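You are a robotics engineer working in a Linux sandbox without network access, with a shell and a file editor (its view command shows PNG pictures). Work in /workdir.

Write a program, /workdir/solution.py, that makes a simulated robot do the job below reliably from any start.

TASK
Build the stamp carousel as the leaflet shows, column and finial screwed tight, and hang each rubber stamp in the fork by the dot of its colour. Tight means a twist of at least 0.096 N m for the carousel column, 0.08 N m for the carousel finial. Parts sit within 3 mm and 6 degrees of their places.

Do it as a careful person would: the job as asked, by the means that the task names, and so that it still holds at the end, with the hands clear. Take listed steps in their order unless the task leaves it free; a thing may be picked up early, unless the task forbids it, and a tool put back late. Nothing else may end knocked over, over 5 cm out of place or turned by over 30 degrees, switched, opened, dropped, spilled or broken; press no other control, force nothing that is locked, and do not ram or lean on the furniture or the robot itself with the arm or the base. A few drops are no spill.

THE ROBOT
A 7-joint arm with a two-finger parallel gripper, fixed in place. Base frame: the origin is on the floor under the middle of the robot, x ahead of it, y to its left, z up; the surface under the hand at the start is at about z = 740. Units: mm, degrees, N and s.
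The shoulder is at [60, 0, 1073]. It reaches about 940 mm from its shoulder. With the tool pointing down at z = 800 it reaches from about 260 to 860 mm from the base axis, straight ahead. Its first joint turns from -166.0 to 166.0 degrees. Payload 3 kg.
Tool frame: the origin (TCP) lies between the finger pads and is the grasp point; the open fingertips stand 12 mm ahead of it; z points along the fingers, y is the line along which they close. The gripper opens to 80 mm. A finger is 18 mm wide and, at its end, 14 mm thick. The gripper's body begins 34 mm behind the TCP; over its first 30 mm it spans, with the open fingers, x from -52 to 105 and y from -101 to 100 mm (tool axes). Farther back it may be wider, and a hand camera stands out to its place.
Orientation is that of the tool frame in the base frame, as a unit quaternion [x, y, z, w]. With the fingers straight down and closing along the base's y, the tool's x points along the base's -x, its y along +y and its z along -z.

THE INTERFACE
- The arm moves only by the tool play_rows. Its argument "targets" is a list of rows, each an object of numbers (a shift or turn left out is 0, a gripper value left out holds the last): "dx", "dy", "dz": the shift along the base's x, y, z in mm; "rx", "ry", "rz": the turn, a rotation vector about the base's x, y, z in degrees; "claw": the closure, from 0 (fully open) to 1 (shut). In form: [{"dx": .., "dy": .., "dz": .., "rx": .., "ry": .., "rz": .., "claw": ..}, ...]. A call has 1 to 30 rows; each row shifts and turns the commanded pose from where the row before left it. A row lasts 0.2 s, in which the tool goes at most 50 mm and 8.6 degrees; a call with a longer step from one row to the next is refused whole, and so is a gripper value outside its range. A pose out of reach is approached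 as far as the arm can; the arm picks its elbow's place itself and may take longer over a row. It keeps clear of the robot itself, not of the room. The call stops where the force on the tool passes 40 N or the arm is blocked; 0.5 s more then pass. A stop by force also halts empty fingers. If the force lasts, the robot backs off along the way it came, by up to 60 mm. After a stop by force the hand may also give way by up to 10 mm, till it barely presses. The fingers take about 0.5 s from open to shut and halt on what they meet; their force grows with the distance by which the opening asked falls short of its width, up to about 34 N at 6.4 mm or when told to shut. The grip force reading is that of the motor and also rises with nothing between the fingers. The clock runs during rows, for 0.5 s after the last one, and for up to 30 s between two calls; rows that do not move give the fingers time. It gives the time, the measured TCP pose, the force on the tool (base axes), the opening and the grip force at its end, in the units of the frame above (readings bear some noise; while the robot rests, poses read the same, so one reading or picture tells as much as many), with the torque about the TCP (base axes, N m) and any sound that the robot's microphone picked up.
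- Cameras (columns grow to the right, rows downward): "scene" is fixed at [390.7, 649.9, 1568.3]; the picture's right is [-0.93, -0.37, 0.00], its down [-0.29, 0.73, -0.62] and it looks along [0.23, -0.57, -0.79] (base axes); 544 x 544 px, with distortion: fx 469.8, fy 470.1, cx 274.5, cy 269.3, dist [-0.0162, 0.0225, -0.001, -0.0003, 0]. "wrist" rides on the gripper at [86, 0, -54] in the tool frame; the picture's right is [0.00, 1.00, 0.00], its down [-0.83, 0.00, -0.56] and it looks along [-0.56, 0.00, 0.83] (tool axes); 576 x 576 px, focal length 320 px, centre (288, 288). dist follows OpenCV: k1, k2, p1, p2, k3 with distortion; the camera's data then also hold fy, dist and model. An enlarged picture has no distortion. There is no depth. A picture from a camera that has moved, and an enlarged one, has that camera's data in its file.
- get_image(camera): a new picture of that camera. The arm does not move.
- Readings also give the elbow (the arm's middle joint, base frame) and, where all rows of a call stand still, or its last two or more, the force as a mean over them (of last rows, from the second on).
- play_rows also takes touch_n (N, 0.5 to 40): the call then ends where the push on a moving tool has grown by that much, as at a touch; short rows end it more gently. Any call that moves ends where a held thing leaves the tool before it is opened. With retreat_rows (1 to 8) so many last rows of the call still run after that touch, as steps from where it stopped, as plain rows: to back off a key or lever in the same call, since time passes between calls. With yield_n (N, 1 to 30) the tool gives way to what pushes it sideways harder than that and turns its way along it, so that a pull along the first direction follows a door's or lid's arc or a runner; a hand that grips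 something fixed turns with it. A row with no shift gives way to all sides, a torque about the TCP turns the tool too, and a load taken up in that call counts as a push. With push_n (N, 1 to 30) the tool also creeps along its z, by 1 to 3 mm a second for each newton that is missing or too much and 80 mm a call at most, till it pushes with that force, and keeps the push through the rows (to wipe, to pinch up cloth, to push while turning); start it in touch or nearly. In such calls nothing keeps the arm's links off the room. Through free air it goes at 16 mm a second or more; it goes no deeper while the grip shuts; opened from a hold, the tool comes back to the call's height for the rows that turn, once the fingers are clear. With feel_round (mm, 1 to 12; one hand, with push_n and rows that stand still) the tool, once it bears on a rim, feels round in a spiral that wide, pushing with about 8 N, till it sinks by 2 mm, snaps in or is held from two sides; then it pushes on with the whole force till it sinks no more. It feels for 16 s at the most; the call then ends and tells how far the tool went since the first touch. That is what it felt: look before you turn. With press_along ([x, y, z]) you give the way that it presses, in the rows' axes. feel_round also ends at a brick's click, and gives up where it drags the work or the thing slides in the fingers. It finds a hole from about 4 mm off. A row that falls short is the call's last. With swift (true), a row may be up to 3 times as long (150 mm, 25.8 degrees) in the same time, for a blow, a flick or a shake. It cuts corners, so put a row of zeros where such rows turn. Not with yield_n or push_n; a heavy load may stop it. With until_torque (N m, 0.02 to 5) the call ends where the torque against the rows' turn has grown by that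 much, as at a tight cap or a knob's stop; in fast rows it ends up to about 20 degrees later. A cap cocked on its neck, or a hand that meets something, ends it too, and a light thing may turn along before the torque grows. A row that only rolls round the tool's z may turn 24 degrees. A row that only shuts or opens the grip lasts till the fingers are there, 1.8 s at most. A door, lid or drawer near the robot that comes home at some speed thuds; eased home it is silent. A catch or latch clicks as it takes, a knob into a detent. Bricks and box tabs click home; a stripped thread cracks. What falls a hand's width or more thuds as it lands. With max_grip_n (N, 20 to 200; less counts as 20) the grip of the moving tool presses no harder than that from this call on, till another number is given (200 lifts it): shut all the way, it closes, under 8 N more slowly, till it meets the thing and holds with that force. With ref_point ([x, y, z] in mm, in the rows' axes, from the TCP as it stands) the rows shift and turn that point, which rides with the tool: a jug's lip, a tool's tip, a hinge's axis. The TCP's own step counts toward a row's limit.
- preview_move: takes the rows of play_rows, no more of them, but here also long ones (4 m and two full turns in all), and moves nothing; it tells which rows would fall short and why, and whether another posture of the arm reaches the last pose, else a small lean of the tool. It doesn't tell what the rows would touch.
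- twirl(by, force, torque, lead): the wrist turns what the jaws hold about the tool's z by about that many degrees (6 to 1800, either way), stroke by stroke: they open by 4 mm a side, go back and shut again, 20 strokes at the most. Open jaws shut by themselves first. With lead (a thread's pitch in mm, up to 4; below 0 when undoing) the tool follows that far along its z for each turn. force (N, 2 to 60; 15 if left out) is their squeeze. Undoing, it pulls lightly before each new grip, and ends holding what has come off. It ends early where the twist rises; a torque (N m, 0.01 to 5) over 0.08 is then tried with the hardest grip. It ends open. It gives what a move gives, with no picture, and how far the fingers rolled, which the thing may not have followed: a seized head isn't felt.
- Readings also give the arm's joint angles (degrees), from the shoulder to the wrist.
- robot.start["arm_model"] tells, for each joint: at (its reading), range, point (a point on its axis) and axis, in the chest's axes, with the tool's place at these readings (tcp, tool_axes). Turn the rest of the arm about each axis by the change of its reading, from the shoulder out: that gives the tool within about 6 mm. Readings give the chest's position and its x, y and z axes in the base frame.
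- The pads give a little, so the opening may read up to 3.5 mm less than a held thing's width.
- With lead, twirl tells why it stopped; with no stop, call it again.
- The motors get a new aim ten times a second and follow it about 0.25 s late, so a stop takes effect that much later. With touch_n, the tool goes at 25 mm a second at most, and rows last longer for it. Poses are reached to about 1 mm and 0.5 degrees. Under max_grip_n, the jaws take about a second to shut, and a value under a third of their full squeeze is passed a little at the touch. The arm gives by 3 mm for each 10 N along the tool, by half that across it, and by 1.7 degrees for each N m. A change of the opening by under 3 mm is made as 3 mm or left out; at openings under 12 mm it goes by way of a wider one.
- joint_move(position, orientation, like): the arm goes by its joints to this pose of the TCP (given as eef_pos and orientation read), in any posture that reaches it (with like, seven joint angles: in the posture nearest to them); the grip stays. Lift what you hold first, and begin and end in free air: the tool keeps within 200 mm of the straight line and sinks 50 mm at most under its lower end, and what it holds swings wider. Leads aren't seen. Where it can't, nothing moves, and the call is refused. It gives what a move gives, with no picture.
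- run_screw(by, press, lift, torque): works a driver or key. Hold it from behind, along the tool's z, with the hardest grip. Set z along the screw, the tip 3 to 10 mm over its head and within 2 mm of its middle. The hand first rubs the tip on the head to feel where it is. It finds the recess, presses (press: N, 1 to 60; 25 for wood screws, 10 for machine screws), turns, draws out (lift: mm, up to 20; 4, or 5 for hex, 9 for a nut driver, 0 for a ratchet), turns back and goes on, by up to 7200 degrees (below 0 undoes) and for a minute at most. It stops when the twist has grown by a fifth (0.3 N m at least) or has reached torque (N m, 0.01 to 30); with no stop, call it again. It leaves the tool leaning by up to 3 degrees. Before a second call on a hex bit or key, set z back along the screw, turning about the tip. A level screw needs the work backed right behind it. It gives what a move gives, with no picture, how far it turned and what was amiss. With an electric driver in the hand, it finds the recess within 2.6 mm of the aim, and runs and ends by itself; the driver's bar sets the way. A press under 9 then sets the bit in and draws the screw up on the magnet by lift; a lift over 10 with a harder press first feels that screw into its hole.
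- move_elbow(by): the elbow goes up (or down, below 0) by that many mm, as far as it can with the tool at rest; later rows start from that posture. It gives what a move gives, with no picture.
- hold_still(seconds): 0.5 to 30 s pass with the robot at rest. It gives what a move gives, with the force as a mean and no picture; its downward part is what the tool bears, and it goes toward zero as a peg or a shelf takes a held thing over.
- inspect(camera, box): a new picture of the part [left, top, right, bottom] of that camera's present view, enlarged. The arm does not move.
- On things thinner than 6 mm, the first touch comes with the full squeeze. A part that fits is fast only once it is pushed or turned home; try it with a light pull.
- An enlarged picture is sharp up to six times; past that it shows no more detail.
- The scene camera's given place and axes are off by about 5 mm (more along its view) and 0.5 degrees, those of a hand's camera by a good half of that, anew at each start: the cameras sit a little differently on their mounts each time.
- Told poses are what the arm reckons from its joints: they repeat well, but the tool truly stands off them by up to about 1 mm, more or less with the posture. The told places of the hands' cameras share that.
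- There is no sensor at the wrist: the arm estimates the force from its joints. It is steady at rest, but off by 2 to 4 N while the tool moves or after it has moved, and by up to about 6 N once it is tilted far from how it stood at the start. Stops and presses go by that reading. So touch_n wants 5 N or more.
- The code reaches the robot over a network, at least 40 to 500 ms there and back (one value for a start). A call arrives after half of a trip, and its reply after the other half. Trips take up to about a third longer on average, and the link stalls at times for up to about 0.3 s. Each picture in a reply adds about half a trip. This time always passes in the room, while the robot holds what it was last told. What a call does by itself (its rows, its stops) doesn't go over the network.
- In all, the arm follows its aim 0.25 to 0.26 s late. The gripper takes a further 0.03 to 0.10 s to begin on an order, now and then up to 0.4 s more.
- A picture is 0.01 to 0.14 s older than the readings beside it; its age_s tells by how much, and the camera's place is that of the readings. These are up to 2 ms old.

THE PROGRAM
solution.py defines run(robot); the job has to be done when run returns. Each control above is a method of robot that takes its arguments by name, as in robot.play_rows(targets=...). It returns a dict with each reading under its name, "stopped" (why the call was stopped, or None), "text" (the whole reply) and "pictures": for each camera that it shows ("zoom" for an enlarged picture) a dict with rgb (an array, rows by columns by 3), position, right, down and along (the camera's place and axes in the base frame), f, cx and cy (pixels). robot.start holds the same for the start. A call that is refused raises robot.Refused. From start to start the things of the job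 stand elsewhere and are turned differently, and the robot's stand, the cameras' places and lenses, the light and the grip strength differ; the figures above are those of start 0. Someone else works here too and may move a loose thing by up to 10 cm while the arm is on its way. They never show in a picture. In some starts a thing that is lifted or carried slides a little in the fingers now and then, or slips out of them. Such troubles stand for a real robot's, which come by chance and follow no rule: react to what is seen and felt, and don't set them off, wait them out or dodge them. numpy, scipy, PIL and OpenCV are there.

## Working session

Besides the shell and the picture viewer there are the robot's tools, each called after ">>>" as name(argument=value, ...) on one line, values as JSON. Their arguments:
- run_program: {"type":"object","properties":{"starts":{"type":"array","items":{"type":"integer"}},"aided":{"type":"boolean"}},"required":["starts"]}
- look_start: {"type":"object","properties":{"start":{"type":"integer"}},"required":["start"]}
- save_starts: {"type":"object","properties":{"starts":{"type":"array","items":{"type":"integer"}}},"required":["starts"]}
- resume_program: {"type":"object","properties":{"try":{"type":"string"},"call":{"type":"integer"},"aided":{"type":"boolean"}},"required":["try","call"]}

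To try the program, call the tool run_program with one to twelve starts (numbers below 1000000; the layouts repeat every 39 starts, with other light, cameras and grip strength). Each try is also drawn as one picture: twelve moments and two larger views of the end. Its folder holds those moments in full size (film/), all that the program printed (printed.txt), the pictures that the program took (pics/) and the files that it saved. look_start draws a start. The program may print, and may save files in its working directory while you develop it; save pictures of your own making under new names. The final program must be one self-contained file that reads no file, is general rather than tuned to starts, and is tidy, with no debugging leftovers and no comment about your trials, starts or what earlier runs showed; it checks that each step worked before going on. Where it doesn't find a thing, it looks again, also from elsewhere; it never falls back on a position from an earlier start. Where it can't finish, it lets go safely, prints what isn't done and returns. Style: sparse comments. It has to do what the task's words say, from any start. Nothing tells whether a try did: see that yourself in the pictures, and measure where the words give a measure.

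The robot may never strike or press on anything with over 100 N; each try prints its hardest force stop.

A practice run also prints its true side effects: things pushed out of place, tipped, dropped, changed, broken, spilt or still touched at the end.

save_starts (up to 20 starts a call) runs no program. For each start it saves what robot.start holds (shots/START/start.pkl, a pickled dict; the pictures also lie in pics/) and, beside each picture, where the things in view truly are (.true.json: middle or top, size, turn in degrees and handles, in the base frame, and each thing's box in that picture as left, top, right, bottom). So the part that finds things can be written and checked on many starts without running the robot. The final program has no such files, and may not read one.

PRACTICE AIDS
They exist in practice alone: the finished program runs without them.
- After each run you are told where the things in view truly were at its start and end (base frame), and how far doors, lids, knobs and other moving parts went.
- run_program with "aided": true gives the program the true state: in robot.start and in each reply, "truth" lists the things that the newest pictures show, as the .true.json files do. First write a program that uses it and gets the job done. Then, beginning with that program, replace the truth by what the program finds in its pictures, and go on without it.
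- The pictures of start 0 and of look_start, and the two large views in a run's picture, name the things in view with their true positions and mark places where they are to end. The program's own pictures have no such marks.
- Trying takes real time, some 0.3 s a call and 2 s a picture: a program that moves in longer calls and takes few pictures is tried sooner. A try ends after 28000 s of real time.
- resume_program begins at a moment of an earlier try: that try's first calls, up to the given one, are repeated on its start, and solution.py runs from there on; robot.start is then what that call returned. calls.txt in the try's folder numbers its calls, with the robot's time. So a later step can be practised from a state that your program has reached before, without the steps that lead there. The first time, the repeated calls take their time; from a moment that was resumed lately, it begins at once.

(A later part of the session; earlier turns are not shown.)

```bash
cd /workdir; cat src/e_handle.py
```

```text
class Grip:
    """A way of taking a part: how the hand is turned and leant, and how steeply it comes in."""

    def __init__(self, spin, lean, slant=0.0):
        self.spin, self.lean, self.slant = spin, lean, slant

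    def spot(self, part):
        """The height along the part at which it is gripped, and its diameter there."""
        by_shaft = part.kind == "column" and not part.upright and abs(self.lean) < 25
        return (60, 22.7) if by_shaft else GRIPS[part.kind]

    def pose(self, part, table):
        R = tool(bearing(-part.R[:, 1] if part.upright else part.R[:, 2]) + self.spin, self.lean)
        pads = part.world(self.spot(part)[0] * Z)
        floor = table + (PLATE + 1 if part.kind == "wheel" else 0)
        pads[2] = max(pads[2], floor + 1.5 + 9 * (abs(R[2, 0]) + abs(R[2, 2])))
        return pads - 3 * R[:, 2], R

    def way_out(self, R):
        return 70 * unit(Z - self.slant * unit(flat(R[:, 2])))

    def grasp(self, part, table):
        p, R = self.pose(part, table)
        return part.at((part.p - p) @ R, R.T @ part.R)

    @staticmethod
    def choices(part):
        """Groups of grips, the plainest first."""
        if part.upright:
            return [[Grip(spin, lean, slant) for spin in range(-165, 181, 15)]
                    for lean, slant in ((0, 0), (-12, 0), (-22, 0), (-32, 0), (-42, 0), (-52, 0), (25, 0),
                                        (-45, 1), (-60, 4))]
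        return [[Grip(spin, lean, slant) for spin in spins] for spins, lean, slant in (
            ((0,), -45, 0), ((0,), -37, 0), ((0,), -52, 0), ((0,), -45, 1), ((0, 180), 0, 0), ((0, 180), -15, 0),
            ((0, 180), 15, 0), ((0, 180), -30, 0), ((180,), -45, 0))]


class Handler(Cell):
    """Picks parts up, measures them in the hand and puts them down."""

    def workable(self, p, R, way, width, obstacles, load=None, beneath=()):
        """A merit for working at a pose that is entered and left along `way`, or None if that cannot be done."""
        q = self.arm.posture(p, R)
        if q is None or (beneath and self.room(p, R, width, beneath) < 0):
            return None
        room = self.room(p, R, width, obstacles, load, q)
        if room < 4 or self.arm.posture(p + way, R) is None:
            return None
        room = min(room, self.slide_room(p, R, way, width, obstacles, load))
        return None if room < 4 else min(room, 16) - self.arm.strain(q)

    def best_grip(self, part, suits, obstacles=None, first=False):
        """The best grip on the part for which `suits(grip, part)` holds, or None."""
        obstacles = self.others(part) if obstacles is None else obstacles
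        best = (-np.inf, None)
        for rank, group in enumerate(Grip.choices(part)):
            if best[0] > 8 - 4 * rank:
                break
            for grip in group:
                p, R = grip.pose(part, self.table)
                if suits(grip, part, quick=True):
                    merit = self.workable(p, R, grip.way_out(R), grip.spot(part)[1] + 16, obstacles, beneath=[part])
                    if merit is not None:
                        merit -= 4 * rank + (abs(grip.spin) / 6 if part.kind == "stamp" else 0)
                        if merit > best[0] and suits(grip, part):
                            best = (merit, grip)
                            if first:
                                return grip
        return best[1]

    def carrying(self, p, R, grasp=None):
        """The tool pose that brings the held part to a pose."""
        grasp = grasp or self.grasp
        tool_R = R @ grasp.R.T
        return p - tool_R @ grasp.p, tool_R

    def track(self):
        self.held.p, self.held.R = self.hand.p + self.hand.R @ self.grasp.p, self.hand.R @ self.grasp.R

    def measure_grasp(self, view=None):
        """Finds how the held part sits in the fingers."""
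        self.check()
        self.track()
        hand, part = self.hand, self.held
        for wide in (False, True):
            view = view or hand.close_up(part.hull_points(), 25 if wide else 8)
            trial, R = part.at(part.p), view.hand_R
            if wide:
                seek(trial, [view], 16, 2, [turn(R[:, 1], a) for a in range(-28, 29, 4)], R.T[::2], view.hand_p)
            adjust([(trial, [view])], [3, 0.6, 3, 0.7, 4, 0.7], [3, 2, 1.5, 1, 0.7, 0.6, 0.6], frame=R)
            edge, _ = agreement(trial, [view])
            print("   grasp", part.name, round(edge, 2), (trial.p - part.p) @ R, rotvec(trial.R @ part.R.T) @ R)  #D
            if edge > (0.45 if wide else 0.6):
                self.grasp = part.at((trial.p - hand.p) @ hand.R, hand.R.T @ trial.R)
                self.track()
                return view
            view = None
        raise Trouble(f"the {part.name} does not sit in the fingers as it should")

    def refind(self, part, span, least=0.45):
        """Takes a close look at a part. Returns the picture, or None if the part is not within `span`."""
        view = self.hand.close_up(part.hull_points(), span + 6)
        trial, yaws = part.at(part.p), (-12, -6, 0, 6, 12) if part.kind == "stamp" and span > 4 else (0,)
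        edge, colour = settle(trial, [view], span, yaws, self.others(part, self.leaflet))
        print("   refind", part.name, round(edge, 2), round(colour, 2), trial.p, trial.p - part.p)  #D
        if edge < least or colour < least / 3:
            return None
        part.p, part.R = trial.p, trial.R
        return view

    def take(self, part, grip):
        """Picks the part up. Returns False if a closer look calls for another grip."""
        hand, (height, diameter) = self.hand, grip.spot(part)
        hand.jaws(diameter + 16)
        p, R = grip.pose(part, self.table)
        way = grip.way_out(R)
        self.travel(p + way, R)
        view = self.refind(part, 8)
        if not view:
            self.search([part], part.p)
            return False
        if part.kind == "stamp" and not part.label_known:
            read_label(part, view)
        p, new_R = grip.pose(part, self.table)
        if norm(rotvec(new_R @ R.T)) > 30 or self.workable(p, new_R, way, hand.width, self.others(part)) is None:
            return False
        self.close_on(part, grip, way)
        self.check(hand.shift(6 * Z, 20) and hand.shift(way, 60))
        view = self.measure_grasp()
        # The fingers centre what they hold, so a sideways offset is the camera's.
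        self.camera.mount[0] -= np.clip((part.world(height * Z) - view.hand_p) @ view.hand_R[:, 1], -1, 1)
        return True

    def close_on(self, part, grip, way):
        """Comes down on a part against `way` and shuts the fingers on it."""
        hand, opening, (height, diameter) = self.hand, self.hand.width, grip.spot(part)
        p, R = grip.pose(part, self.table)
        self.check(hand.line(p + 0.4 * way, R, 70))
        reached = hand.line(p, R, 25, touch_n=12) and self.refind(part, 3, 0.3)
        if reached:
            p, R = grip.pose(part, self.table)
            reached = norm(p - hand.aim[0]) < 1.2 or (hand.line(p, R, 20) and self.refind(part, 3, 0.3))
        if reached:
            hand.jaws(0)
        if not reached or not diameter - 4 < hand.width < diameter + 2:
            hand.jaws(opening)
            hand.shift(way, 60)
            raise Trouble(f"the fingers did not close on the {part.name}")
        self.held, self.grasp = part, part.at((part.p - hand.p) @ hand.R, hand.R.T @ part.R)
        self.grasp.p -= self.grasp.world(height * Z)[1] * Y

    def let_go(self, rise=60):
        hand, part = self.hand, self.held
        self.track()
        hand.jaws(hand.width + 10)
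        self.held, self.grasp = None, None
        self.check(hand.shift(20 * Z, 30) and hand.shift((rise - 20) * Z, 80))
        return part

    def free_spots(self, part):
        """Places on the table, away from the carousel and from all else; the nearest first."""
        size = {"wheel": 112, "column": 85}.get(part.kind, 25 if part.upright else 45)
        spots = [self.arm.base + radius * heading(azimuth) + self.table * Z for radius in range(400, 741, 40)
                 for azimuth in np.arange(-110, 111, 2300 / radius)]
        spots = np.array([spot for spot in spots if self.on_table(spot, size + 25)])
        gaps = np.min([other.distance(spots + 5 * Z) for other in self.others(part)], axis=0) - size
        if self.foot.p is not None:
            gaps = np.minimum(gaps, np.linalg.norm(spots - self.foot.p, axis=1) - size - 160)
        costs = np.linalg.norm(spots - part.middle, axis=1) / 4 - np.minimum(gaps, 90)
        return [spots[i] for i in np.argsort(costs) if gaps[i] > 22]

    def parking(self, part, grasp, attitudes, good):
        """A resting pose on the table that can be reached with this grasp and for which `good` holds."""
        obstacles, load = self.others(part), self.load(grasp)
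        for attitude, lift in attitudes:
            for spot in self.free_spots(part)[:60:3]:
                options = []
                for yaw in range(0, 360, 20):
                    R = turn(Z, yaw) @ attitude
                    trial = part.at(spot + lift * Z - flat(part.at(np.zeros(3), R).middle), R)
                    merit = self.workable(*self.carrying(trial.p, R, grasp), 60 * Z, 40, obstacles, load)
                    if merit is not None:
                        options.append((merit, yaw, trial))
                for _, _, trial in sorted(options, key=lambda option: -option[0]):
                    if good(trial):
                        return trial
        return None

    def attitudes(self, part, grasp):
        """Ways in which a held part may be put down: as (attitude, height of its origin)."""
        rests = [rest[:2] for rest in RESTS[part.kind]]
        if part.kind == "column":
            rests = rests[:1] if abs(grasp.R[2, 2]) < 0.9 else rests[1:]
        rolled = [(attitude @ turn(Z, spin), lift) for attitude, lift in rests
                  for spin in ((0,) if attitude[2, 2] > 0.9 else range(0, 360, 180 if part.kind == "stamp" else 2))]
        level = [(abs((attitude @ grasp.R.T)[2, 1]), attitude, lift) for attitude, lift in rolled
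                 if (attitude @ grasp.R.T)[2, 2] < -0.5 and abs((attitude @ grasp.R.T)[2, 1]) < 0.2]
        upright = [item[1:] for item in level if item[1][2, 2] > 0.9]
        lying = [item[1:] for item in sorted(level, key=lambda item: item[0]) if item[1][2, 2] < 0.9]
        return upright + lying[:1]

    def put_down(self, good=bool):
        """Sets the held part down on a free spot, if possible one for which `good` holds."""
        part, hand = self.held, self.hand
        attitudes = self.attitudes(part, self.grasp)
        goal = self.parking(part, self.grasp, attitudes, good) or self.parking(part, self.grasp, attitudes, bool)
        if goal is None:
            raise Trouble(f"there is no room to put the {part.name} down")
        print("   park", part.name, goal.p, goal.upright)  #D
        self.travel(*self.carrying(goal.p + 30 * Z, goal.R))
        try:
            self.measure_grasp()
        except Trouble:
            self.check()
        hand.line(*self.carrying(goal.p + 8 * Z, goal.R), 40)
        hand.line(*self.carrying(goal.p - 0.7 * Z, goal.R), 8, touch_n=7)
        self.check()
        self.let_go()
        part.p, part.R = goal.p, goal.R

    def relay(self, part, good=bool):
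        """Moves a part to a place for which `good` holds. Returns False if it cannot be picked up."""
        grip = self.best_grip(part, any_grip)
        if grip and self.take(part, grip):
            self.put_down(good)
        return grip is not None

    def pull_plan(self, obstacles):
        """How to draw a far wheel nearer by its plate: the tool's pose and the shift, or None."""
        wheel, inward = self.wheel, self.arm.base - flat(self.wheel.p)
        for side, lean in itertools.product((0, -20, 20, -40, 40), (0, -15, -30, -45)):
            by = np.clip(norm(inward) - 830, 40, 110) * heading(bearing(inward) + side)
            spot = max(wheel.world(ring(84, PLATE, 10)), key=lambda point: point @ by)
            R = tool(bearing(spot - wheel.p), lean)
            p = spot - R @ [-9 * (lean < 0), 0, 12]
            load = self.load(wheel.at((wheel.p - p) @ R, R.T @ wheel.R))
            if (self.workable(p, R, 70 * Z, 0, obstacles) is not None
                    and self.slide_room(p, R, by, 0, obstacles, load) > 10):
                return p, R, by
        return None

    def pull_wheel(self):
        """Draws the wheel nearer with the fingertips pressed on it. Returns False if there is no way to."""
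        hand, plan = self.hand, self.pull_plan(self.others(self.wheel))
        if plan is None:
            return False
        p, R, by = plan
        hand.jaws(0)
        self.travel(p + 70 * Z, R)
        self.check(hand.line(p + 20 * Z, R, 70))
        hand.line(p - 3 * Z, R, 15, touch_n=7)
        count = int(norm(by) / 5)
        rows = [{}] * 4 + [{"dx": by[0] / count, "dy": by[1] / count}] * count
        hand.call("play_rows", targets=rows, push_n=12, press_along=[0, 0, -1])
        print("   pulled", by, hand.p - p, hand.force, hand.stopped)  #D
        self.check(hand.shift(80 * Z, 60))
        self.search([self.wheel], self.wheel.p + by)
        return True

    def fetch(self, part, suits):
        """Picks a part up with a grip that suits, moving it or its neighbours first if need be."""
        def handy(moved):
            return self.best_grip(moved, suits if moved.upright or part.kind != "stamp" else any_grip, first=True)

        for _ in range(7):
            self.sight(part)
            grip = self.best_grip(part, suits)
            print("   fetch", part.name, part.p, part.upright, grip and vars(grip))  #D
            if grip:
                if self.take(part, grip):
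                    return
            elif not self.relay(part, handy) and not (part is self.wheel and self.pull_wheel()):
                self.make_room(part)
        raise Trouble(f"no good grip on the {part.name} was found")

    def make_room(self, part):
        """Moves away a neighbour that keeps the hand from the part."""
        def free(obstacles):
            return (self.best_grip(part, any_grip, obstacles, first=True)
                    or (part is self.wheel and self.pull_plan(obstacles)))

        loose = self.others(part, self.leaflet, *self.assembly)
        nearest = sorted(loose, key=lambda other: norm(other.middle - part.middle))[:4]
        for group in (group for count in (1, 2, 3, 4) for group in itertools.combinations(nearest, count)):
            rest = self.others(part, *group)
            if free(rest) and any(self.relay(other, lambda moved: free(rest + [moved])) for other in group):
                return
        raise Trouble(f"the {part.name} cannot be got at")

    def release(self):
        """Sets a held part down, right where it is if there is no better way."""
        try:
            self.put_down()
        except Trouble:
            if self.held:
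                self.track()
                self.hand.shift((self.table - 3 - self.held.hull_points()[:, 2].min()) * Z, 25, touch_n=7)
                self.let_go()


def any_grip(grip, part, quick=False):
    return True


def plain_grip(grip, part, quick=False):
    return not grip.slant and grip.lean > -45
```

```bash
cd /workdir; cat src/f_job.py
```

```text
class Job(Handler):
    """The steps of the leaflet."""
    FIRST_STAMPS = ("black", "white", "red", "orange", "yellow")

    def __init__(self, robot):
        super().__init__(robot)
        self.home = self.hand.aim
        self.undone = {part.name for part in (self.column, self.wheel, self.collar, self.finial, *self.stamps)}

    @property
    def front(self):
        return bearing(self.arm.base - self.foot.p)

    @property
    def hung(self):
        return [stamp for stamp in self.stamps if stamp.fitted]

    # The stand

    def seat(self, part):
        """Where a part's underside belongs, and the top of the pin that it goes over."""
        height = {"column": 0, "wheel": FLANGE_TOP, "collar": FLANGE_TOP + HUB_TOP, "finial": SPINDLE_TOP}[part.kind]
        pin = STUD_TOP if part.kind == "column" else BOSS_TOP + COLUMN_LENGTH
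        return self.foot.p + (BOSS_TOP + height) * Z, self.foot.p + pin * Z

    def centre_stand(self, seen):
        """Brings all of the assembly into line with a part of it that was seen."""
        if seen.kind == "wheel":
            self.wheel.p, self.wheel.R = seen.p, seen.R
        for part in self.assembly:
            if part.kind == "stamp":
                part.p, part.R = self.fork(part)
            else:
                part.p = flat(seen.p) + part.p[2] * Z

    def stand_views(self, points):
        """Close-ups of the stand from all round."""
        top = max(max(part.hull_points()[:, 2].max() for part in self.assembly), self.table + 82)
        views = []
        for side in (-75, 45, 165):
            R = tool(self.front + 180 + side)
            if self.reach_any((flat(self.foot.p) + (top + up) * Z, R) for up in (50, 90)):
                views.append(self.hand.close_up(points))
        if len(views) < 2:
            raise Trouble("the stand cannot be looked at")
        return views

    def look_at(self, part, span=6, tip=0.2):
        """The pose of a part of the stand, or None if it is not within `span` of its place."""
        points = {"wheel": ring(DOT_RADIUS + 10, 10), "column": ring(18, 50) + [COLUMN_LENGTH * Z]}.get(part.kind)
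        views, trial = self.stand_views(part.world(points) if points else part.hull_points()), part.at(part.p)
        above = [other for other in self.assembly if other.middle[2] > part.middle[2] or other.kind == "stamp"]
        yaws = range(-15, 19, 3) if part is self.wheel else (0,)
        seek(trial, views, span, span / 6, [turn(Z, yaw) for yaw in yaws], others=above)
        adjust([(trial, views)], [3, 3, 4, tip, tip, 8], [4, 3, 2, 1.5, 1, 0.7, 0.6, 0.6], others=above)
        edge, _ = agreement(trial, views, above)
        print("   look", part.name, round(edge, 2), trial.p, trial.p - part.p, trial.R[:, 2])  #D
        if edge < 0.45:
            return None
        if part is self.wheel:
            self.dots.align(trial, views, above)
        return trial

    def seek_foot(self):
        old = self.foot.p
        self.search([self.foot], old)
        if self.foot.p is None:
            self.foot.p = old
            raise Trouble("the foot is not to be seen")
        self.centre_stand(self.foot)

    def find_stand(self):
        """Measures where the axis of the stand is."""
        part = self.wheel if self.wheel.fitted else self.column if self.column.fitted else self.foot
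        for span in (8, 24):
            if self.foot.p is None or (span > 8 and part is not self.wheel):
                self.seek_foot()
            seen = self.look_at(part, span, 1 if part is self.wheel else 0.1)
            if seen:
                return self.centre_stand(seen)
        raise Trouble("the stand is not to be seen")

    def measure_fitted(self, part):
        """Looks at a part on the stand. One that is no longer there counts as lost."""
        seen = self.look_at(part, 5, 3) or self.look_at(part, 10, 6)
        if not seen:
            part.p, part.fitted = None, False
            raise Trouble(f"the {part.name} did not stay on the stand")
        return seen

    def mounting(self, part, grasp, first=False):
        """The best attitude in which to bring a part on to the stand with this grasp, or None."""
        obstacles, load, best = self.others(part, *self.assembly), self.load(grasp), (-np.inf, None)
        for yaw in range(0, 360, 12):
            p, R = self.carrying(self.seat(part)[0], turn(Z, yaw), grasp)
            merit = None if R[2, 2] > -0.5 else self.workable(p, R, 75 * Z, 40, obstacles, load, self.assembly)
            if merit is not None:
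                merit -= abs(wrap(bearing(R[:, 1]) + 90 - self.front)) / 40
                if part.kind == "wheel":
                    merit -= abs(wrap(yaw + self.dots.angles[self.FIRST_STAMPS[0]] - self.front)) / 15
                best = max(best, (merit, yaw), key=lambda item: item[0])
                if first:
                    break
        return None if best[1] is None else turn(Z, best[1])

    def suits_mounting(self, grip, part, quick=False):
        if quick:
            return part.upright or (grip.spin == 0 and grip.lean < -30)
        return self.mounting(part, grip.grasp(part, self.table), first=True) is not None

    def mount(self, part, least_depth):
        """Fetches a part and leaves it resting on its pin, at least `least_depth` below the pin's top."""
        self.find_stand()
        self.fetch(part, self.suits_mounting)
        R = self.mounting(part, self.grasp)
        if R is None:
            raise Trouble(f"the {part.name} cannot be brought on as it is held")
        self.travel(*self.carrying(self.seat(part)[1] + 25 * Z, R))
        self.measure_grasp()
        if self.wheel.fitted:
            self.measure_wheel(part, 8)
        elif part is self.column:
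            edge, _ = settle(self.foot.at(self.foot.p), [self.hand.picture()], 3, others=[part])
            print("   foot", round(edge, 2))  #D
            if edge < 0.3:
                self.seek_foot()
                raise Trouble("the foot has been moved")
        seat, pin = self.seat(part)
        try:
            self.lower(part, R, least_depth)
        except Trouble:
            self.hand.shift((pin[2] - seat[2] + 30) * Z, 30)
            if not self.held:  # it may have fallen into place
                part.p, part.R, part.fitted = seat, R, True
            raise
        self.let_go()
        part.p, part.R, part.fitted = flat(pin) + max(part.p[2], seat[2]) * Z, R, True

    def lower(self, part, R, least_depth):
        hand, (seat, pin) = self.hand, self.seat(part)
        self.check(hand.line(*self.carrying(pin + 4 * Z, R), 30))
        self.measure_grasp()
        self.check(hand.line(*self.carrying(pin + 3 * Z, R), 10))
        hand.line(*self.carrying(seat - 6 * Z, R), 8, touch_n=7)
        for options in ({}, {"feel_round": 4}, None):
            self.measure_grasp()
            print("   mount", part.name, part.p - pin, hand.force, (hand.stopped or "")[:60])  #D
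            if part.p[2] < seat[2] - 4:
                break
            if pin[2] - part.p[2] >= least_depth and norm(flat(part.p - pin)) < 3:
                return
            if options is not None:
                hand.call("play_rows", targets=[{}] * 10, push_n=9, press_along=[0, 0, -1], **options)
        raise Trouble(f"the {part.name} does not go on its pin")

    def screw_down(self, part, pitch):
        hand = self.hand
        seen = self.measure_fitted(part)
        self.centre_stand(seen)
        height, diameter = GRIPS[part.kind]
        spot, R = seen.world((height + 5) * Z), tool(self.front + 180 + 120)
        hand.jaws(diameter + 18)
        self.travel(spot + 45 * Z, R)
        if hand.line(spot, R, 25, touch_n=12):
            hand.jaws(0)
        tight = False
        if diameter - 4 < hand.width < diameter + 2:
            hand.line(flat(self.foot.p) + spot[2] * Z, R, 10)
            for _ in range(6):
                hand.call("twirl", by=1500, force=15, torque=0.06, lead=pitch)
                print("   twirl", hand.p, hand.q[6], hand.stopped, hand.reply.get("fingers rolled"))  #D
                tight = hand.stopped and self.tighten(pitch)
                if tight:
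                    break
        hand.jaws(diameter + 18)
        self.check(hand.shift(60 * Z, 60))
        if tight:
            part.p = self.seat(part)[0]
        seen = self.measure_fitted(part)
        if not tight or seen.p[2] - part.p[2] > 1.5:
            raise Trouble(f"the {part.name} is not screwed home")

    def tighten(self, pitch):
        """Turns on while pressing, so that the foot holds; then tries whether the thread bears the twist."""
        hand = self.hand
        back = min(hand.q[6] + 120, 160)
        self.check(hand.line(hand.aim[0], turn(Z, back) @ hand.aim[1]))
        hand.jaws(0)
        hand.call("play_rows", targets=[{}] * 4, push_n=10)
        hand.call("play_rows", targets=[{"rz": -2}] * 20, push_n=10, until_torque=0.3)
        print("   press", hand.p, hand.q[6], (hand.stopped or "")[:60])  #D
        hand.jaws(hand.width + 10)
        hand.call("twirl", by=90, force=15, torque=0.12, lead=pitch)
        print("   proof", hand.p, hand.q[6], hand.stopped, hand.reply.get("fingers rolled"))  #D
        return "twist" in (hand.stopped or "") and abs(hand.reply["fingers rolled"]) < 40

    def fit_screwed(self, part, least_depth, pitch):
        if not part.fitted:
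            self.mount(part, least_depth)
        self.screw_down(part, pitch)

    def fit_slipped_on(self, part):
        if not part.fitted:
            if part is self.wheel:
                self.clear_round_stand()
            seat, pin = self.seat(part)
            self.mount(part, pin[2] - seat[2] - 2.5)
        seen = self.measure_fitted(part)
        self.centre_stand(seen)
        high = seen.p[2] - self.seat(part)[0][2]
        if high > 2.5:
            self.hand.jaws(15)
            self.travel(2 * seen.middle - seen.p + 60 * Z, tool(self.front + 180))
            self.hand.shift(-(50 + high) * Z, 20, touch_n=10)
            self.hand.shift(70 * Z, 60)
            raise Trouble(f"the {part.name} had not slid all the way down")

    def clear_round_stand(self):
        """Moves away whatever could not be picked up from under the wheel."""
        coming = [self.wheel.at(self.seat(self.wheel)[0] - drop * Z, np.eye(3)) for drop in (-25, -12, 0, 20, 42)]
        for part in (*self.stamps, self.collar, self.finial):
            for _ in range(3):
                if part.p is None or norm(flat(part.p - self.foot.p)) > 260:
                    break
                if self.best_grip(part, plain_grip, self.others(part, self.wheel) + coming, first=True):
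                    break
                self.sight(part)
                self.relay(part)

    # The stamps

    def fork(self, stamp, radius=SEAT_RADIUS, lift=0.0):
        """The pose of a stamp in line with its fork, label outward."""
        wheel, angle = self.wheel, self.dots.angles[stamp.colour]
        return wheel.world(radius * heading(angle) + (PLATE - KNOB_BASE + lift) * Z), wheel.R @ turn(Z, angle - 90)

    def off_front(self, stamp):
        return wrap(bearing(self.fork(stamp)[1][:, 1]) - self.front)

    def measure_wheel(self, part, span=3):
        """Finds the mounted wheel in a picture that also shows the given part."""
        wheel = self.wheel
        if self.held:
            self.check()
            self.track()
        view = self.hand.close_up(np.vstack([wheel.world(ring(DOT_RADIUS + 6, PLATE)), part.hull_points()]), 5)
        if self.held and part.kind == "stamp":
            self.measure_grasp(view)
        above = [other for other in (self.collar, self.finial, *self.stamps) if other.fitted or other is self.held]
        for wide in (span > 3, True):
            trial = wheel.at(wheel.p)
            if wide:
                seek(trial, [view], 8, 2, [turn(Z, yaw) for yaw in range(-18, 19, 2)], others=above)
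            adjust([(trial, [view])], [2, 2, 1, 1, 1, 8], [3, 2, 1.5, 1, 0.7, 0.6, 0.6], others=above)
            edge, _ = agreement(trial, [view], above)
            print("   wheel", round(edge, 2), trial.p - wheel.p, rotvec(trial.R @ wheel.R.T), trial.R[:, 2])  #D
            if edge > 0.55:
                self.dots.align(trial, [view], above)
                self.centre_stand(trial)
                return view
        raise Trouble("the wheel is not where it was")

    def suits_hanging(self, grip, stamp, quick=False):
        spin = abs(grip.spin) if stamp.label_known else min(abs(grip.spin), 180 - abs(grip.spin))
        return stamp.upright and spin <= 30 and -15 < grip.lean <= 0

    def hang_pose(self, stamp, radius, lift):
        return self.carrying(*self.fork(stamp, radius, lift))

    def bring_in(self, stamp, following):
        """Fetches a stamp and slides it into its fork, then turns the wheel by it for the one that follows."""
        hand = self.hand
        self.fetch(stamp, self.suits_hanging)
        self.travel(*self.hang_pose(stamp, 145, LIFT))
        for radius in (145, 120):
            self.measure_wheel(stamp, 8 if radius > 130 else 3)
            if abs(self.off_front(stamp)) > 115:
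                raise Trouble(f"the {stamp.colour} fork is turned away")
            if norm(self.hang_pose(stamp, radius, LIFT)[0] - hand.p) > 25:
                self.travel(*self.hang_pose(stamp, 145, LIFT))
            self.check(hand.line(*self.hang_pose(stamp, 120 if radius > 130 else 114, LIFT), 30))
        here = self.off_front(stamp)
        self.seat_stamp(stamp, np.clip(here + wrap(18 - self.off_front(following)), -70, 70) - here if following else 0)

    def seat_stamp(self, stamp, angle):
        """Moves the held stamp to the end of its fork and leaves it there, having turned the wheel by `angle`."""
        hand = self.hand
        try:
            self.check(hand.line(*self.hang_pose(stamp, 88, LIFT), 20, touch_n=8))
            if abs(angle) > 3:
                self.check(hand.orbit(self.wheel.p, angle))
                self.centre_stand(self.wheel.at(self.wheel.p, turn(Z, angle) @ self.wheel.R))
            self.measure_wheel(stamp)
            self.check(hand.line(*self.hang_pose(stamp, SEAT_RADIUS, 5), 15))
            self.check(hand.line(*self.hang_pose(stamp, SEAT_RADIUS, 0.2), 10))
        except Trouble:
            if self.held:
                hand.shift(55 * unit(flat(hand.p - self.wheel.p)), 25, touch_n=15)
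            else:  # it may have fallen into its fork
                (stamp.p, stamp.R), stamp.fitted = self.fork(stamp), True
                hand.shift(50 * Z, 60)
            raise
        self.let_go(50)
        stamp.fitted = True
        stamp.p, stamp.R = self.fork(stamp)

    def seat_again(self, stamp, angle=0.0):
        """Takes hold of a stamp that hangs, turns the wheel by it and seats it anew."""
        grip = Grip(0, 0)
        self.hand.jaws(34)
        p, R = grip.pose(stamp, self.table)
        self.travel(p + 50 * Z, R)
        seen = self.find_hung(stamp)
        stamp.p, stamp.R = seen.p, turn(Z, bearing(seen.R[:, 0]))
        self.close_on(stamp, grip, 50 * Z)
        stamp.fitted = False
        self.check(self.hand.shift(LIFT * Z, 15))
        self.measure_grasp()
        self.seat_stamp(stamp, angle)

    def find_hung(self, stamp):
        """The pose of a stamp in its fork, seen from above it. One that is not there counts as lost."""
        view = self.measure_wheel(stamp, 8)
        for span in (0, 18):
            trial = stamp.at(stamp.p)
            if span:
                seek(trial, [view], span, 1.5, [turn(Z, yaw) for yaw in range(-40, 41, 8)])
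            adjust([(trial, [view])], [3, 3, 1, 3, 3, 6], [3, 2, 1.5, 1, 0.7, 0.6], frame=stamp.R)
            edge, colour = agreement(trial, [view])
            print("   hung", stamp.name, round(edge, 2), round(colour, 2), (trial.world(KNOB_BASE * Z) - stamp.world(KNOB_BASE * Z)) @ stamp.R, rotvec(stamp.R.T @ trial.R))  #D
            if edge > (0.4 if span else 0.55) and colour > 0.1:
                return trial
        stamp.p, stamp.fitted, stamp.label_known = None, False, False
        raise Trouble(f"the {stamp.name} is not in its fork")

    def bring_round(self, stamp):
        """Turns the wheel, by stamps that hang in it, till this stamp's fork is on the near side."""
        for _ in range(3):
            off = self.off_front(stamp)
            turns = [(end - self.off_front(other), other) for other in self.hung for end in range(-70, 71, 10)
                     if abs(self.off_front(other)) < 110]
            if abs(off) > 95 and turns:
                angle, handle = min(turns, key=lambda item: abs(wrap(off + item[0])) + abs(item[0]) / 10)
                self.seat_again(handle, angle)

    def hang(self, stamp, following=None):
        self.bring_round(stamp)
        if stamp.fitted:
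            self.seat_again(stamp)
        else:
            self.bring_in(stamp, following)
        seen = self.find_hung(stamp)
        off = (seen.world(KNOB_BASE * Z) - stamp.world(KNOB_BASE * Z)) @ stamp.R
        if off[1] > 1.8 or norm(rotvec(stamp.R.T @ seen.R)) > 4.5:
            raise Trouble(f"the {stamp.name} is not well seated")

    def hang_all(self, first, later):
        waiting = list(first)
        while waiting:
            stamp = min(waiting, key=lambda other: abs(self.off_front(other) - 10))
            waiting.remove(stamp)
            following = min(waiting or later, default=None,
                            key=lambda other: abs(wrap(self.off_front(other) - self.off_front(stamp) - 5)))
            self.attempt(stamp, self.hang, following)

    def review(self):
        """Looks over the whole wheel and marks the stamps that are not in their places as undone."""
        views = self.stand_views(self.wheel.world(ring(RIM_RADIUS, 20)))
        above, seen = [self.collar, self.finial, *self.hung], self.wheel.at(self.wheel.p)
        seek(seen, views, 6, 2, [turn(Z, yaw) for yaw in range(-18, 19, 2)], others=above)
        adjust([(seen, views)], [2, 2, 1, 1, 1, 8], [3, 2, 1.5, 1, 0.7, 0.6, 0.6], others=above)
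        self.dots.align(seen, views, above)
        self.centre_stand(seen)
        for stamp in self.stamps:
            knob = Part("knob", stamp.colour).at(*self.fork(stamp))
            edge, _ = settle(knob, views, 3, others=[other for other in above if other is not stamp])
            off = (knob.p - self.fork(stamp)[0]) @ knob.R
            print("   review", stamp.name, round(edge, 2), round(_, 2), off)  #D
            if not stamp.fitted or edge < 0.4 or off[1] > 2:
                self.undone.add(stamp.name)

    # The whole job

    def persist(self, step, *arguments):
        """Tries a step a few times. Returns whether it worked."""
        for _ in range(5):
            try:
                if self.held:
                    self.put_down()
                step(*arguments)
                return True
            except Exception as trouble:
                print("Trying again:", trouble)
                if not isinstance(trouble, Trouble): import traceback; print(traceback.format_exc())  #D
        return False

    def attempt(self, part, step, *arguments):
        print(f"   == {part.name} at", self.hand.reply["time_s"])  #D
        if self.persist(step, part, *arguments):
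            self.undone.discard(part.name)
        return part.name not in self.undone

    def build(self):
        if not (self.persist(self.first_look)
                and self.attempt(self.column, self.fit_screwed, 5, 1.25)
                and self.attempt(self.wheel, self.fit_slipped_on)
                and self.attempt(self.collar, self.fit_slipped_on)
                and self.attempt(self.finial, self.fit_screwed, 2, 1.0)):
            return
        first = [stamp for stamp in self.stamps if stamp.colour in self.FIRST_STAMPS]
        later = [stamp for stamp in self.stamps if stamp not in first]
        self.hang_all(first, later)
        self.hang_all(later, [])
        for _ in range(2):
            self.persist(self.review)
            again = [stamp for stamp in first + later if stamp.name in self.undone]
            if not again:
                return
            self.hang_all(again, [])

    def withdraw(self):
        try:
            if self.held:
                self.release()
            self.travel(*self.home)
        except Trouble:
            if not self.held:
                self.hand.shift(80 * Z)


def run(robot):
    job = Job(robot)
    job.build()
    job.withdraw()
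    print("Not done: " + ", ".join(sorted(job.undone)) if job.undone else "The carousel is built and all stamps hang.")
```

```bash
cd /workdir; cat dev/rec.py; cat dev/load.py; cat dev/mk.sh; cat dev/replay.py; ls runs/015_start17 runs/015_start17/film; grep -v "^\[[0-9]*\]    \(grasp\|refind\|wheel\|locate\|label\)" runs/015_start17/log.txt | cut -c1-220 | tail -90
```

```text
import builtins
_log = open('log.txt', 'w')
_calls = []


def print(*words):
    builtins.print(f'[{len(_calls)}]', *words, file=_log, flush=True)
    if not str(words[0]).startswith('   '):
        builtins.print(f'[{len(_calls)}]', *[str(w)[:130] for w in words])


class Recorder:
    def __init__(self, robot):
        self.robot, self.start, self.Refused = robot, robot.start, robot.Refused
        self.truth = {t['name']: t for t in robot.start.get('truth', [])}
        self.out = open('calls.pkl', 'wb')
        self.put(('start', {}, robot.start))

    def put(self, item):
        import pickle
        name, kw, r = item
        if isinstance(r, dict):
            r = dict(r)
            if name != 'start':
                r['pictures'] = {c: {k: v for k, v in p.items() if k != 'rgb'} for c, p in r['pictures'].items()}
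                _calls.append(name)
        else:
            _calls.append(name)
        pickle.dump((name, kw, r), self.out); self.out.flush()

    def __getattr__(self, name):
        def call(**kw):
            if 'inject' in globals():
                inject(self, name, kw)
            try:
                r = getattr(self.robot, name)(**kw)
            except self.robot.Refused as e:
                self.put((name, kw, str(e))); print('   refused', name, e); raise
            self.put((name, kw, r))
            for t in r.get('truth', []): self.truth[t['name']] = t
            for k in r:
                if 'sound' in k or 'hear' in k: print('SOUND', k, r[k])
            return r
        return call


def verdict(T):
    c = np.array(T['carousel finial']['centre'])
    print('V', ' '.join(f"{k.split()[1][:3]} {T[k]['centre'][2]:.0f}/{np.hypot(*(np.array(T[k]['centre']) - c)[:2]):.0f}" for k in
                        ('carousel column', 'carousel wheel', 'brass collar', 'carousel finial') if k in T))
    rows = []
    for colour in PAINTS:
        t = T[colour + ' rubber stamp']; d = np.array(t['centre']) - c
        rows.append((np.hypot(*d[:2]), t['centre'][2], wrap(t['yaw'] - 90 - bearing(d)), t['tilt'], (bearing(d) - T['carousel wheel']['yaw']) % 360 / 36))
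    rows = np.array(rows)
    print('V r %.1f..%.1f z %d..%d yaw %.0f..%.0f tilt %d' % (*rows[:, 0][[rows[:, 0].argmin(), rows[:, 0].argmax()]], rows[:, 1].min(), rows[:, 1].max(), rows[:, 2].min(), rows[:, 2].max(), rows[:, 3].max()),
          'forks', ' '.join('%.1f' % v for v in rows[:, 4]))
    print('   radii', rows[:, 0], rows[:, 2])


np.set_printoptions(precision=2, suppress=True, linewidth=200)
_run = globals().get('run')


def run(robot):
    import time
    rec, t0 = Recorder(robot), time.process_time()
    try:
        (globals().get('experiment') or _run)(rec)
        if rec.truth:
            rec.get_image(camera='scene')
            verdict(rec.truth)
    finally:
        rec.out.close()
        print('cpu', round(time.process_time() - t0), 'calls', len(_calls))
import pickle,glob,json,re,numpy as np,cv2
for f in ('a_base','b_arm','c_vision'): exec(open(f'/workdir/src/{f}.py').read())
np.set_printoptions(precision=2,suppress=True,linewidth=200)
def calls(run):
    out=[]
    with open(f'/workdir/runs/{run}/calls.pkl','rb') as f:
        while True:
            try: out.append(pickle.load(f))
            except EOFError: return out
def shots(run):
    """index of call -> png file, and the calls"""
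    C=calls(run); files=sorted(glob.glob(f'/workdir/runs/{run}/pics/*.png'),key=lambda f:int(f.split('/')[-1].split('_')[0]))[2:]
    idx=[i for i,(n,kw,r) in enumerate(C) if n in('inspect','get_image') and not isinstance(r,str)]
    assert len(idx)==len(files),(len(idx),len(files))
    return dict(zip(idx,files)),C
def view(run,i,cam,F=None,C=None):
    if F is None: F,C=shots(run)
    p=dict(list(C[i][2]['pictures'].values())[0]); p['rgb']=cv2.imread(F[i])[...,::-1]
    w=[r['width'] for n,kw,r in C[:i] if not isinstance(r,str) and 'width' in r][-1]
    return View(p,cam,w)
def show(run,a,b):
    F,C=shots(run)
    for i in range(a,min(b,len(C))):
        n,kw,r=C[i]
        if isinstance(r,str): print(i,n,'REFUSED',r,kw)
        elif i in F: print(i,n,F[i].split('/')[-1])
        else: print(i,n,r['time_s'],r['eef_pos'],'F',r['wrist_force'],'w',r['width'],'q',np.round(r['joint angles']).astype(int),(r['stopped'] or '')[:70],{k:v for k,v in kw.items() if k not in('targets','position','orientation','like')})
def at(run,t):
    return next(i for i,(n,kw,r) in enumerate(calls(run)) if not isinstance(r,str) and r.get('time_s',0)>=t)
def sheet(files,out='/tmp/m.png',cols=4,size=320,gain=True):
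    ims=[cv2.resize(cv2.imread(f) if isinstance(f,str) else f,(size,size),interpolation=cv2.INTER_AREA) for f in files]
    if gain: ims=[np.clip(im*(110/im.mean()),0,255).astype(np.uint8) for im in ims]
    while len(ims)%cols: ims.append(ims[0]*0)
    cv2.imwrite(out,np.vstack([np.hstack(ims[i:i+cols]) for i in range(0,len(ims),cols)]))
def overlay(v,parts,others=(),size=640):
    im=np.clip(v.rgb*(110/v.rgb.mean()),0,255).astype(np.uint8)[...,::-1].copy(); k=size/im.shape[0]
    im=cv2.resize(im,(size,size))
    for part in parts:
        s,n,_=outline(v,part,others)
        for u in v.project(s): cv2.circle(im,tuple(((u+.5)*k-.5).round().astype(int).tolist()),1,(0,255,0),-1)
    return im
#!/bin/bash
# mk.sh [exp file]: dev build with recorder;  mk.sh final: clean build
cd /workdir
if [ "$1" = final ]; then cat src/*.py | grep -v '#D$' > solution.py; else cat src/*.py ${1:+dev/$1} dev/rec.py > solution.py; fi
python3 -m py_compile solution.py && rm -rf __pycache__
exec(open('/workdir/dev/load.py').read())
class Diverged(BaseException): pass
class Replay:
    class Refused(Exception): pass
    def __init__(self,run,stop=10**9):
        self.F,self.C=shots(run); self.start=self.C[0][2]; self.i=0; self.stop=stop
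    def __getattr__(self,name):
        def call(**kw):
            self.i+=1
            if self.i>=min(len(self.C),self.stop): raise Diverged('end')
            n,k,r=self.C[self.i]
            if (n in('inspect','get_image'))!=(name in('inspect','get_image')) or (n not in('inspect','get_image') and n!=name): raise Diverged(f'{self.i} {n} {name}')
            if isinstance(r,str): raise self.Refused(r)
            if self.i in self.F:
                p=dict(list(r['pictures'].values())[0]); p['rgb']=cv2.imread(self.F[self.i])[...,::-1]
                r=dict(r,pictures={'zoom':p,'wrist':p})
            return r
        return call
def old(run):
    g={}; exec(open(f'/workdir/runs/{run}/solution.py').read(),g); return g
runs/015_start17:
calls.pkl
calls.txt
film
film.png
log.txt
pics
printed.txt
solution.py

runs/015_start17/film:
00_0s.png
01_41s.png
02_70s.png
03_111s.png
04_196s.png
05_411s.png
06_508s.png
07_771s.png
08_953s.png
09_1303s.png
10_1523s.png
11_1673s.png
[235]    fetch black stamp [923.   -13.69 740.4 ] True None
[245]    park black stamp [ 766.84 -136.94  740.4 ] True
[257]    fetch black stamp [ 766.84 -136.94  740.4 ] True {'spin': 0, 'lean': 0, 'slant': 0}
[283]    hung black stamp 0.64 0.57 [-0.64 -0.98 -0.63] [ 0.13 -0.13  0.04]
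[283]    == white stamp at 889.2
[286]    fetch white stamp [844.91  34.37 740.4 ] True {'spin': 0, 'lean': 0, 'slant': 0}
[312]    hung white stamp 0.67 0.38 [-0.02 -0.74  0.04] [-0.14 -0.03 -0.09]
[312]    == red stamp at 933.2
[315]    fetch red stamp [753.9  93.1 740.4] True {'spin': 0, 'lean': 0, 'slant': 0}
[321]    fetch red stamp [752.69  93.07 740.4 ] True {'spin': 0, 'lean': 0, 'slant': 0}
[347]    hung red stamp 0.7 0.47 [-0.55 -1.1  -0.44] [0.02 0.04 0.42]
[347]    == orange stamp at 989.2
[350]    fetch orange stamp [722.03 139.66 740.4 ] True {'spin': 0, 'lean': 0, 'slant': 0}
[376]    hung orange stamp 0.71 0.5 [ 0.52 -0.38 -0.41] [-0.05  0.03  0.21]
[376]    == yellow stamp at 1031.1
[379]    fetch yellow stamp [570.05  80.7  740.4 ] True {'spin': 15, 'lean': 0, 'slant': 0}
[405]    hung yellow stamp 0.72 0.4 [-0.45  0.44 -0.39] [-0.01  0.01  0.42]
[405]    == green stamp at 1077.1
[408]    fetch green stamp [637.03 211.48 740.4 ] True None
[418]    park green stamp [572.98  85.24 740.4 ] True
[430]    fetch green stamp [572.98  85.24 740.4 ] True {'spin': 0, 'lean': 0, 'slant': 0}
[456]    hung green stamp 0.69 0.45 [-0.35 -1.2  -0.55] [ 0.1   0.02 -0.04]
[456]    == blue stamp at 1153.7
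[460]    fetch blue stamp [815.02 221.24 740.4 ] True {'spin': 15, 'lean': 0, 'slant': 0}
[466]    fetch blue stamp [814.39 221.08 740.4 ] True {'spin': 0, 'lean': 0, 'slant': 0}
[492]    hung blue stamp 0.72 0.44 [-0.24  0.08 -0.39] [ 0.04 -0.07  0.36]
[492]    == purple stamp at 1210.0
[496]    fetch purple stamp [882.35 185.03 740.4 ] True None
[502]    fetch purple stamp [882.18 184.88 740.4 ] True None
[512]    park purple stamp [772.65 102.72 740.4 ] True
[514]    refused joint_move it found no way there; nothing moved
[527]    fetch purple stamp [772.65 102.72 740.4 ] True {'spin': 0, 'lean': 0, 'slant': 0}
[553]    hung purple stamp 0.69 0.49 [-0.09 -1.19 -0.54] [ 0.07 -0.02  0.32]
[553]    == pink stamp at 1314.5
[556]    fetch pink stamp [658.15 -20.43 740.4 ] True {'spin': 15, 'lean': 0, 'slant': 0}
[562]    fetch pink stamp [657.56 -20.21 740.4 ] True {'spin': 0, 'lean': 0, 'slant': 0}
[588]    hung pink stamp 0.7 0.5 [-0.25 -0.03 -0.12] [-0.09  0.02 -0.  ]
[588]    == brown stamp at 1366.8
[591]    fetch brown stamp [846.88 -32.95 740.4 ] True {'spin': 0, 'lean': 0, 'slant': 0}
[597]    fetch brown stamp [845.94 -32.69 740.4 ] True {'spin': 0, 'lean': 0, 'slant': 0}
[622]    hung brown stamp 0.59 0.39 [ 0.27  0.23 -0.55] [ 0.06 -0.03 -0.17]
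[630]    review white stamp 0.87 0.51 [-0.65 -0.29 -0.  ]
[630]    review black stamp 0.61 0.96 [-0.59 -0.98 -0.  ]
[630]    review yellow stamp 0.88 0.5 [-0.67  2.6  -0.  ]
[630]    review orange stamp 0.89 0.58 [-0.74  2.14 -0.  ]
[630]    review red stamp 0.88 0.55 [-0.69  0.86 -0.  ]
[630]    review brown stamp 0.71 0.7 [0.11 0.56 0.  ]
[630]    review pink stamp 0.92 0.5 [-0.31 -0.04  0.  ]
[630]    review purple stamp 0.88 0.66 [ 0.   -0.93 -0.  ]
[630]    review blue stamp 0.88 0.66 [-0.2   0.71 -0.  ]
[630]    review green stamp 0.9 0.62 [-0.63  0.17  0.  ]
[630]    == orange stamp at 1434.3
[634]    hung white stamp 0.64 0.18 [-0.7  -0.2  -0.08] [-0.21 -0.08  1.53]
[639] Trying again: the fingers did not close on the white stamp
[642]    hung white stamp 0.64 0.19 [-0.67 -0.18 -0.07] [-0.22 -0.04  1.5 ]
[647] Trying again: the fingers did not close on the white stamp
[650]    hung white stamp 0.61 0.17 [-0.7  -0.07  0.08] [-0.25 -0.11  1.49]
[655] Trying again: the fingers did not close on the white stamp
[658]    hung white stamp 0.64 0.2 [-0.69 -0.16 -0.04] [-0.19 -0.08  1.58]
[663] Trying again: the fingers did not close on the white stamp
[666]    hung white stamp 0.62 0.18 [-0.71 -0.08  0.08] [-0.2  -0.07  1.62]
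[671] Trying again: the fingers did not close on the white stamp
[671]    == yellow stamp at 1490.0
[676]    hung blue stamp 0.73 0.45 [-0.19  0.77 -0.21] [-0.15  0.05  0.41]
[694]    hung yellow stamp 0.73 0.31 [ 0.7   0.2  -0.32] [-0.01 -0.01  0.21]
[699] Trying again: the fingers did not close on the yellow stamp
[702]    hung yellow stamp 0.74 0.35 [ 0.7   0.14 -0.39] [ 0.05 -0.01  0.33]
[716]    hung yellow stamp 0.71 0.32 [ 0.26 -1.01 -0.38] [ 0.05 -0.01 -0.06]
[724]    review white stamp 0.8 0.49 [0.42 0.58 0.  ]
[724]    review black stamp 0.86 0.89 [ 0.46  0.96 -0.  ]
[724]    review yellow stamp 0.92 0.49 [ 0.24 -0.88 -0.  ]
[724]    review orange stamp 0.91 0.63 [0.44 0.27 0.  ]
[724]    review red stamp 0.96 0.7 [0.46 0.32 0.  ]
[724]    review brown stamp 0.82 0.67 [ 0.79  2.65 -0.  ]
[724]    review pink stamp 0.94 0.52 [-0.03  1.56 -0.  ]
[724]    review purple stamp 0.83 0.7 [-0.57 -0.24  0.  ]
[724]    review blue stamp 0.92 0.68 [ 0.01 -0.5   0.  ]
[724]    review green stamp 0.85 0.56 [-0.45 -0.95 -0.  ]
[724]    == orange stamp at 1579.9
[728]    hung orange stamp 0.72 0.51 [ 0.43  0.05 -0.47] [-0.08 -0.03  0.66]
[742]    hung orange stamp 0.71 0.5 [ 0.03 -0.5  -0.51] [-0.   -0.02  0.23]
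[742]    == brown stamp at 1608.6
[747]    hung purple stamp 0.7 0.26 [-0.41 -0.48 -0.42] [ 0.02 -0.07  0.82]
[765]    hung brown stamp 0.64 0.42 [-0.67 -0.24 -0.52] [ 0.06 -0.09 -0.19]
[779]    hung brown stamp 0.68 0.43 [-0.05 -0.1  -0.55] [ 0.14 -0.09  0.15]
[780] The carousel is built and all stamps hang.
[781] V col 843/0 whe 883/1 col 903/1 fin 923/0
[781] V r 81.0..85.0 z 861..861 yaw -1..2 tilt 0 forks 6.5 5.5 9.5 8.5 7.5 4.5 3.5 2.5 1.5 0.5
[781]    radii [81.61 81.27 84.05 85.02 83.6  81.27 81.02 81.22 82.01 82.87] [ 0.9   0.66  0.18  1.35  1.73  0.53 -0.59 -0.    0.44  0.75]
[781] cpu 117 calls 781
```

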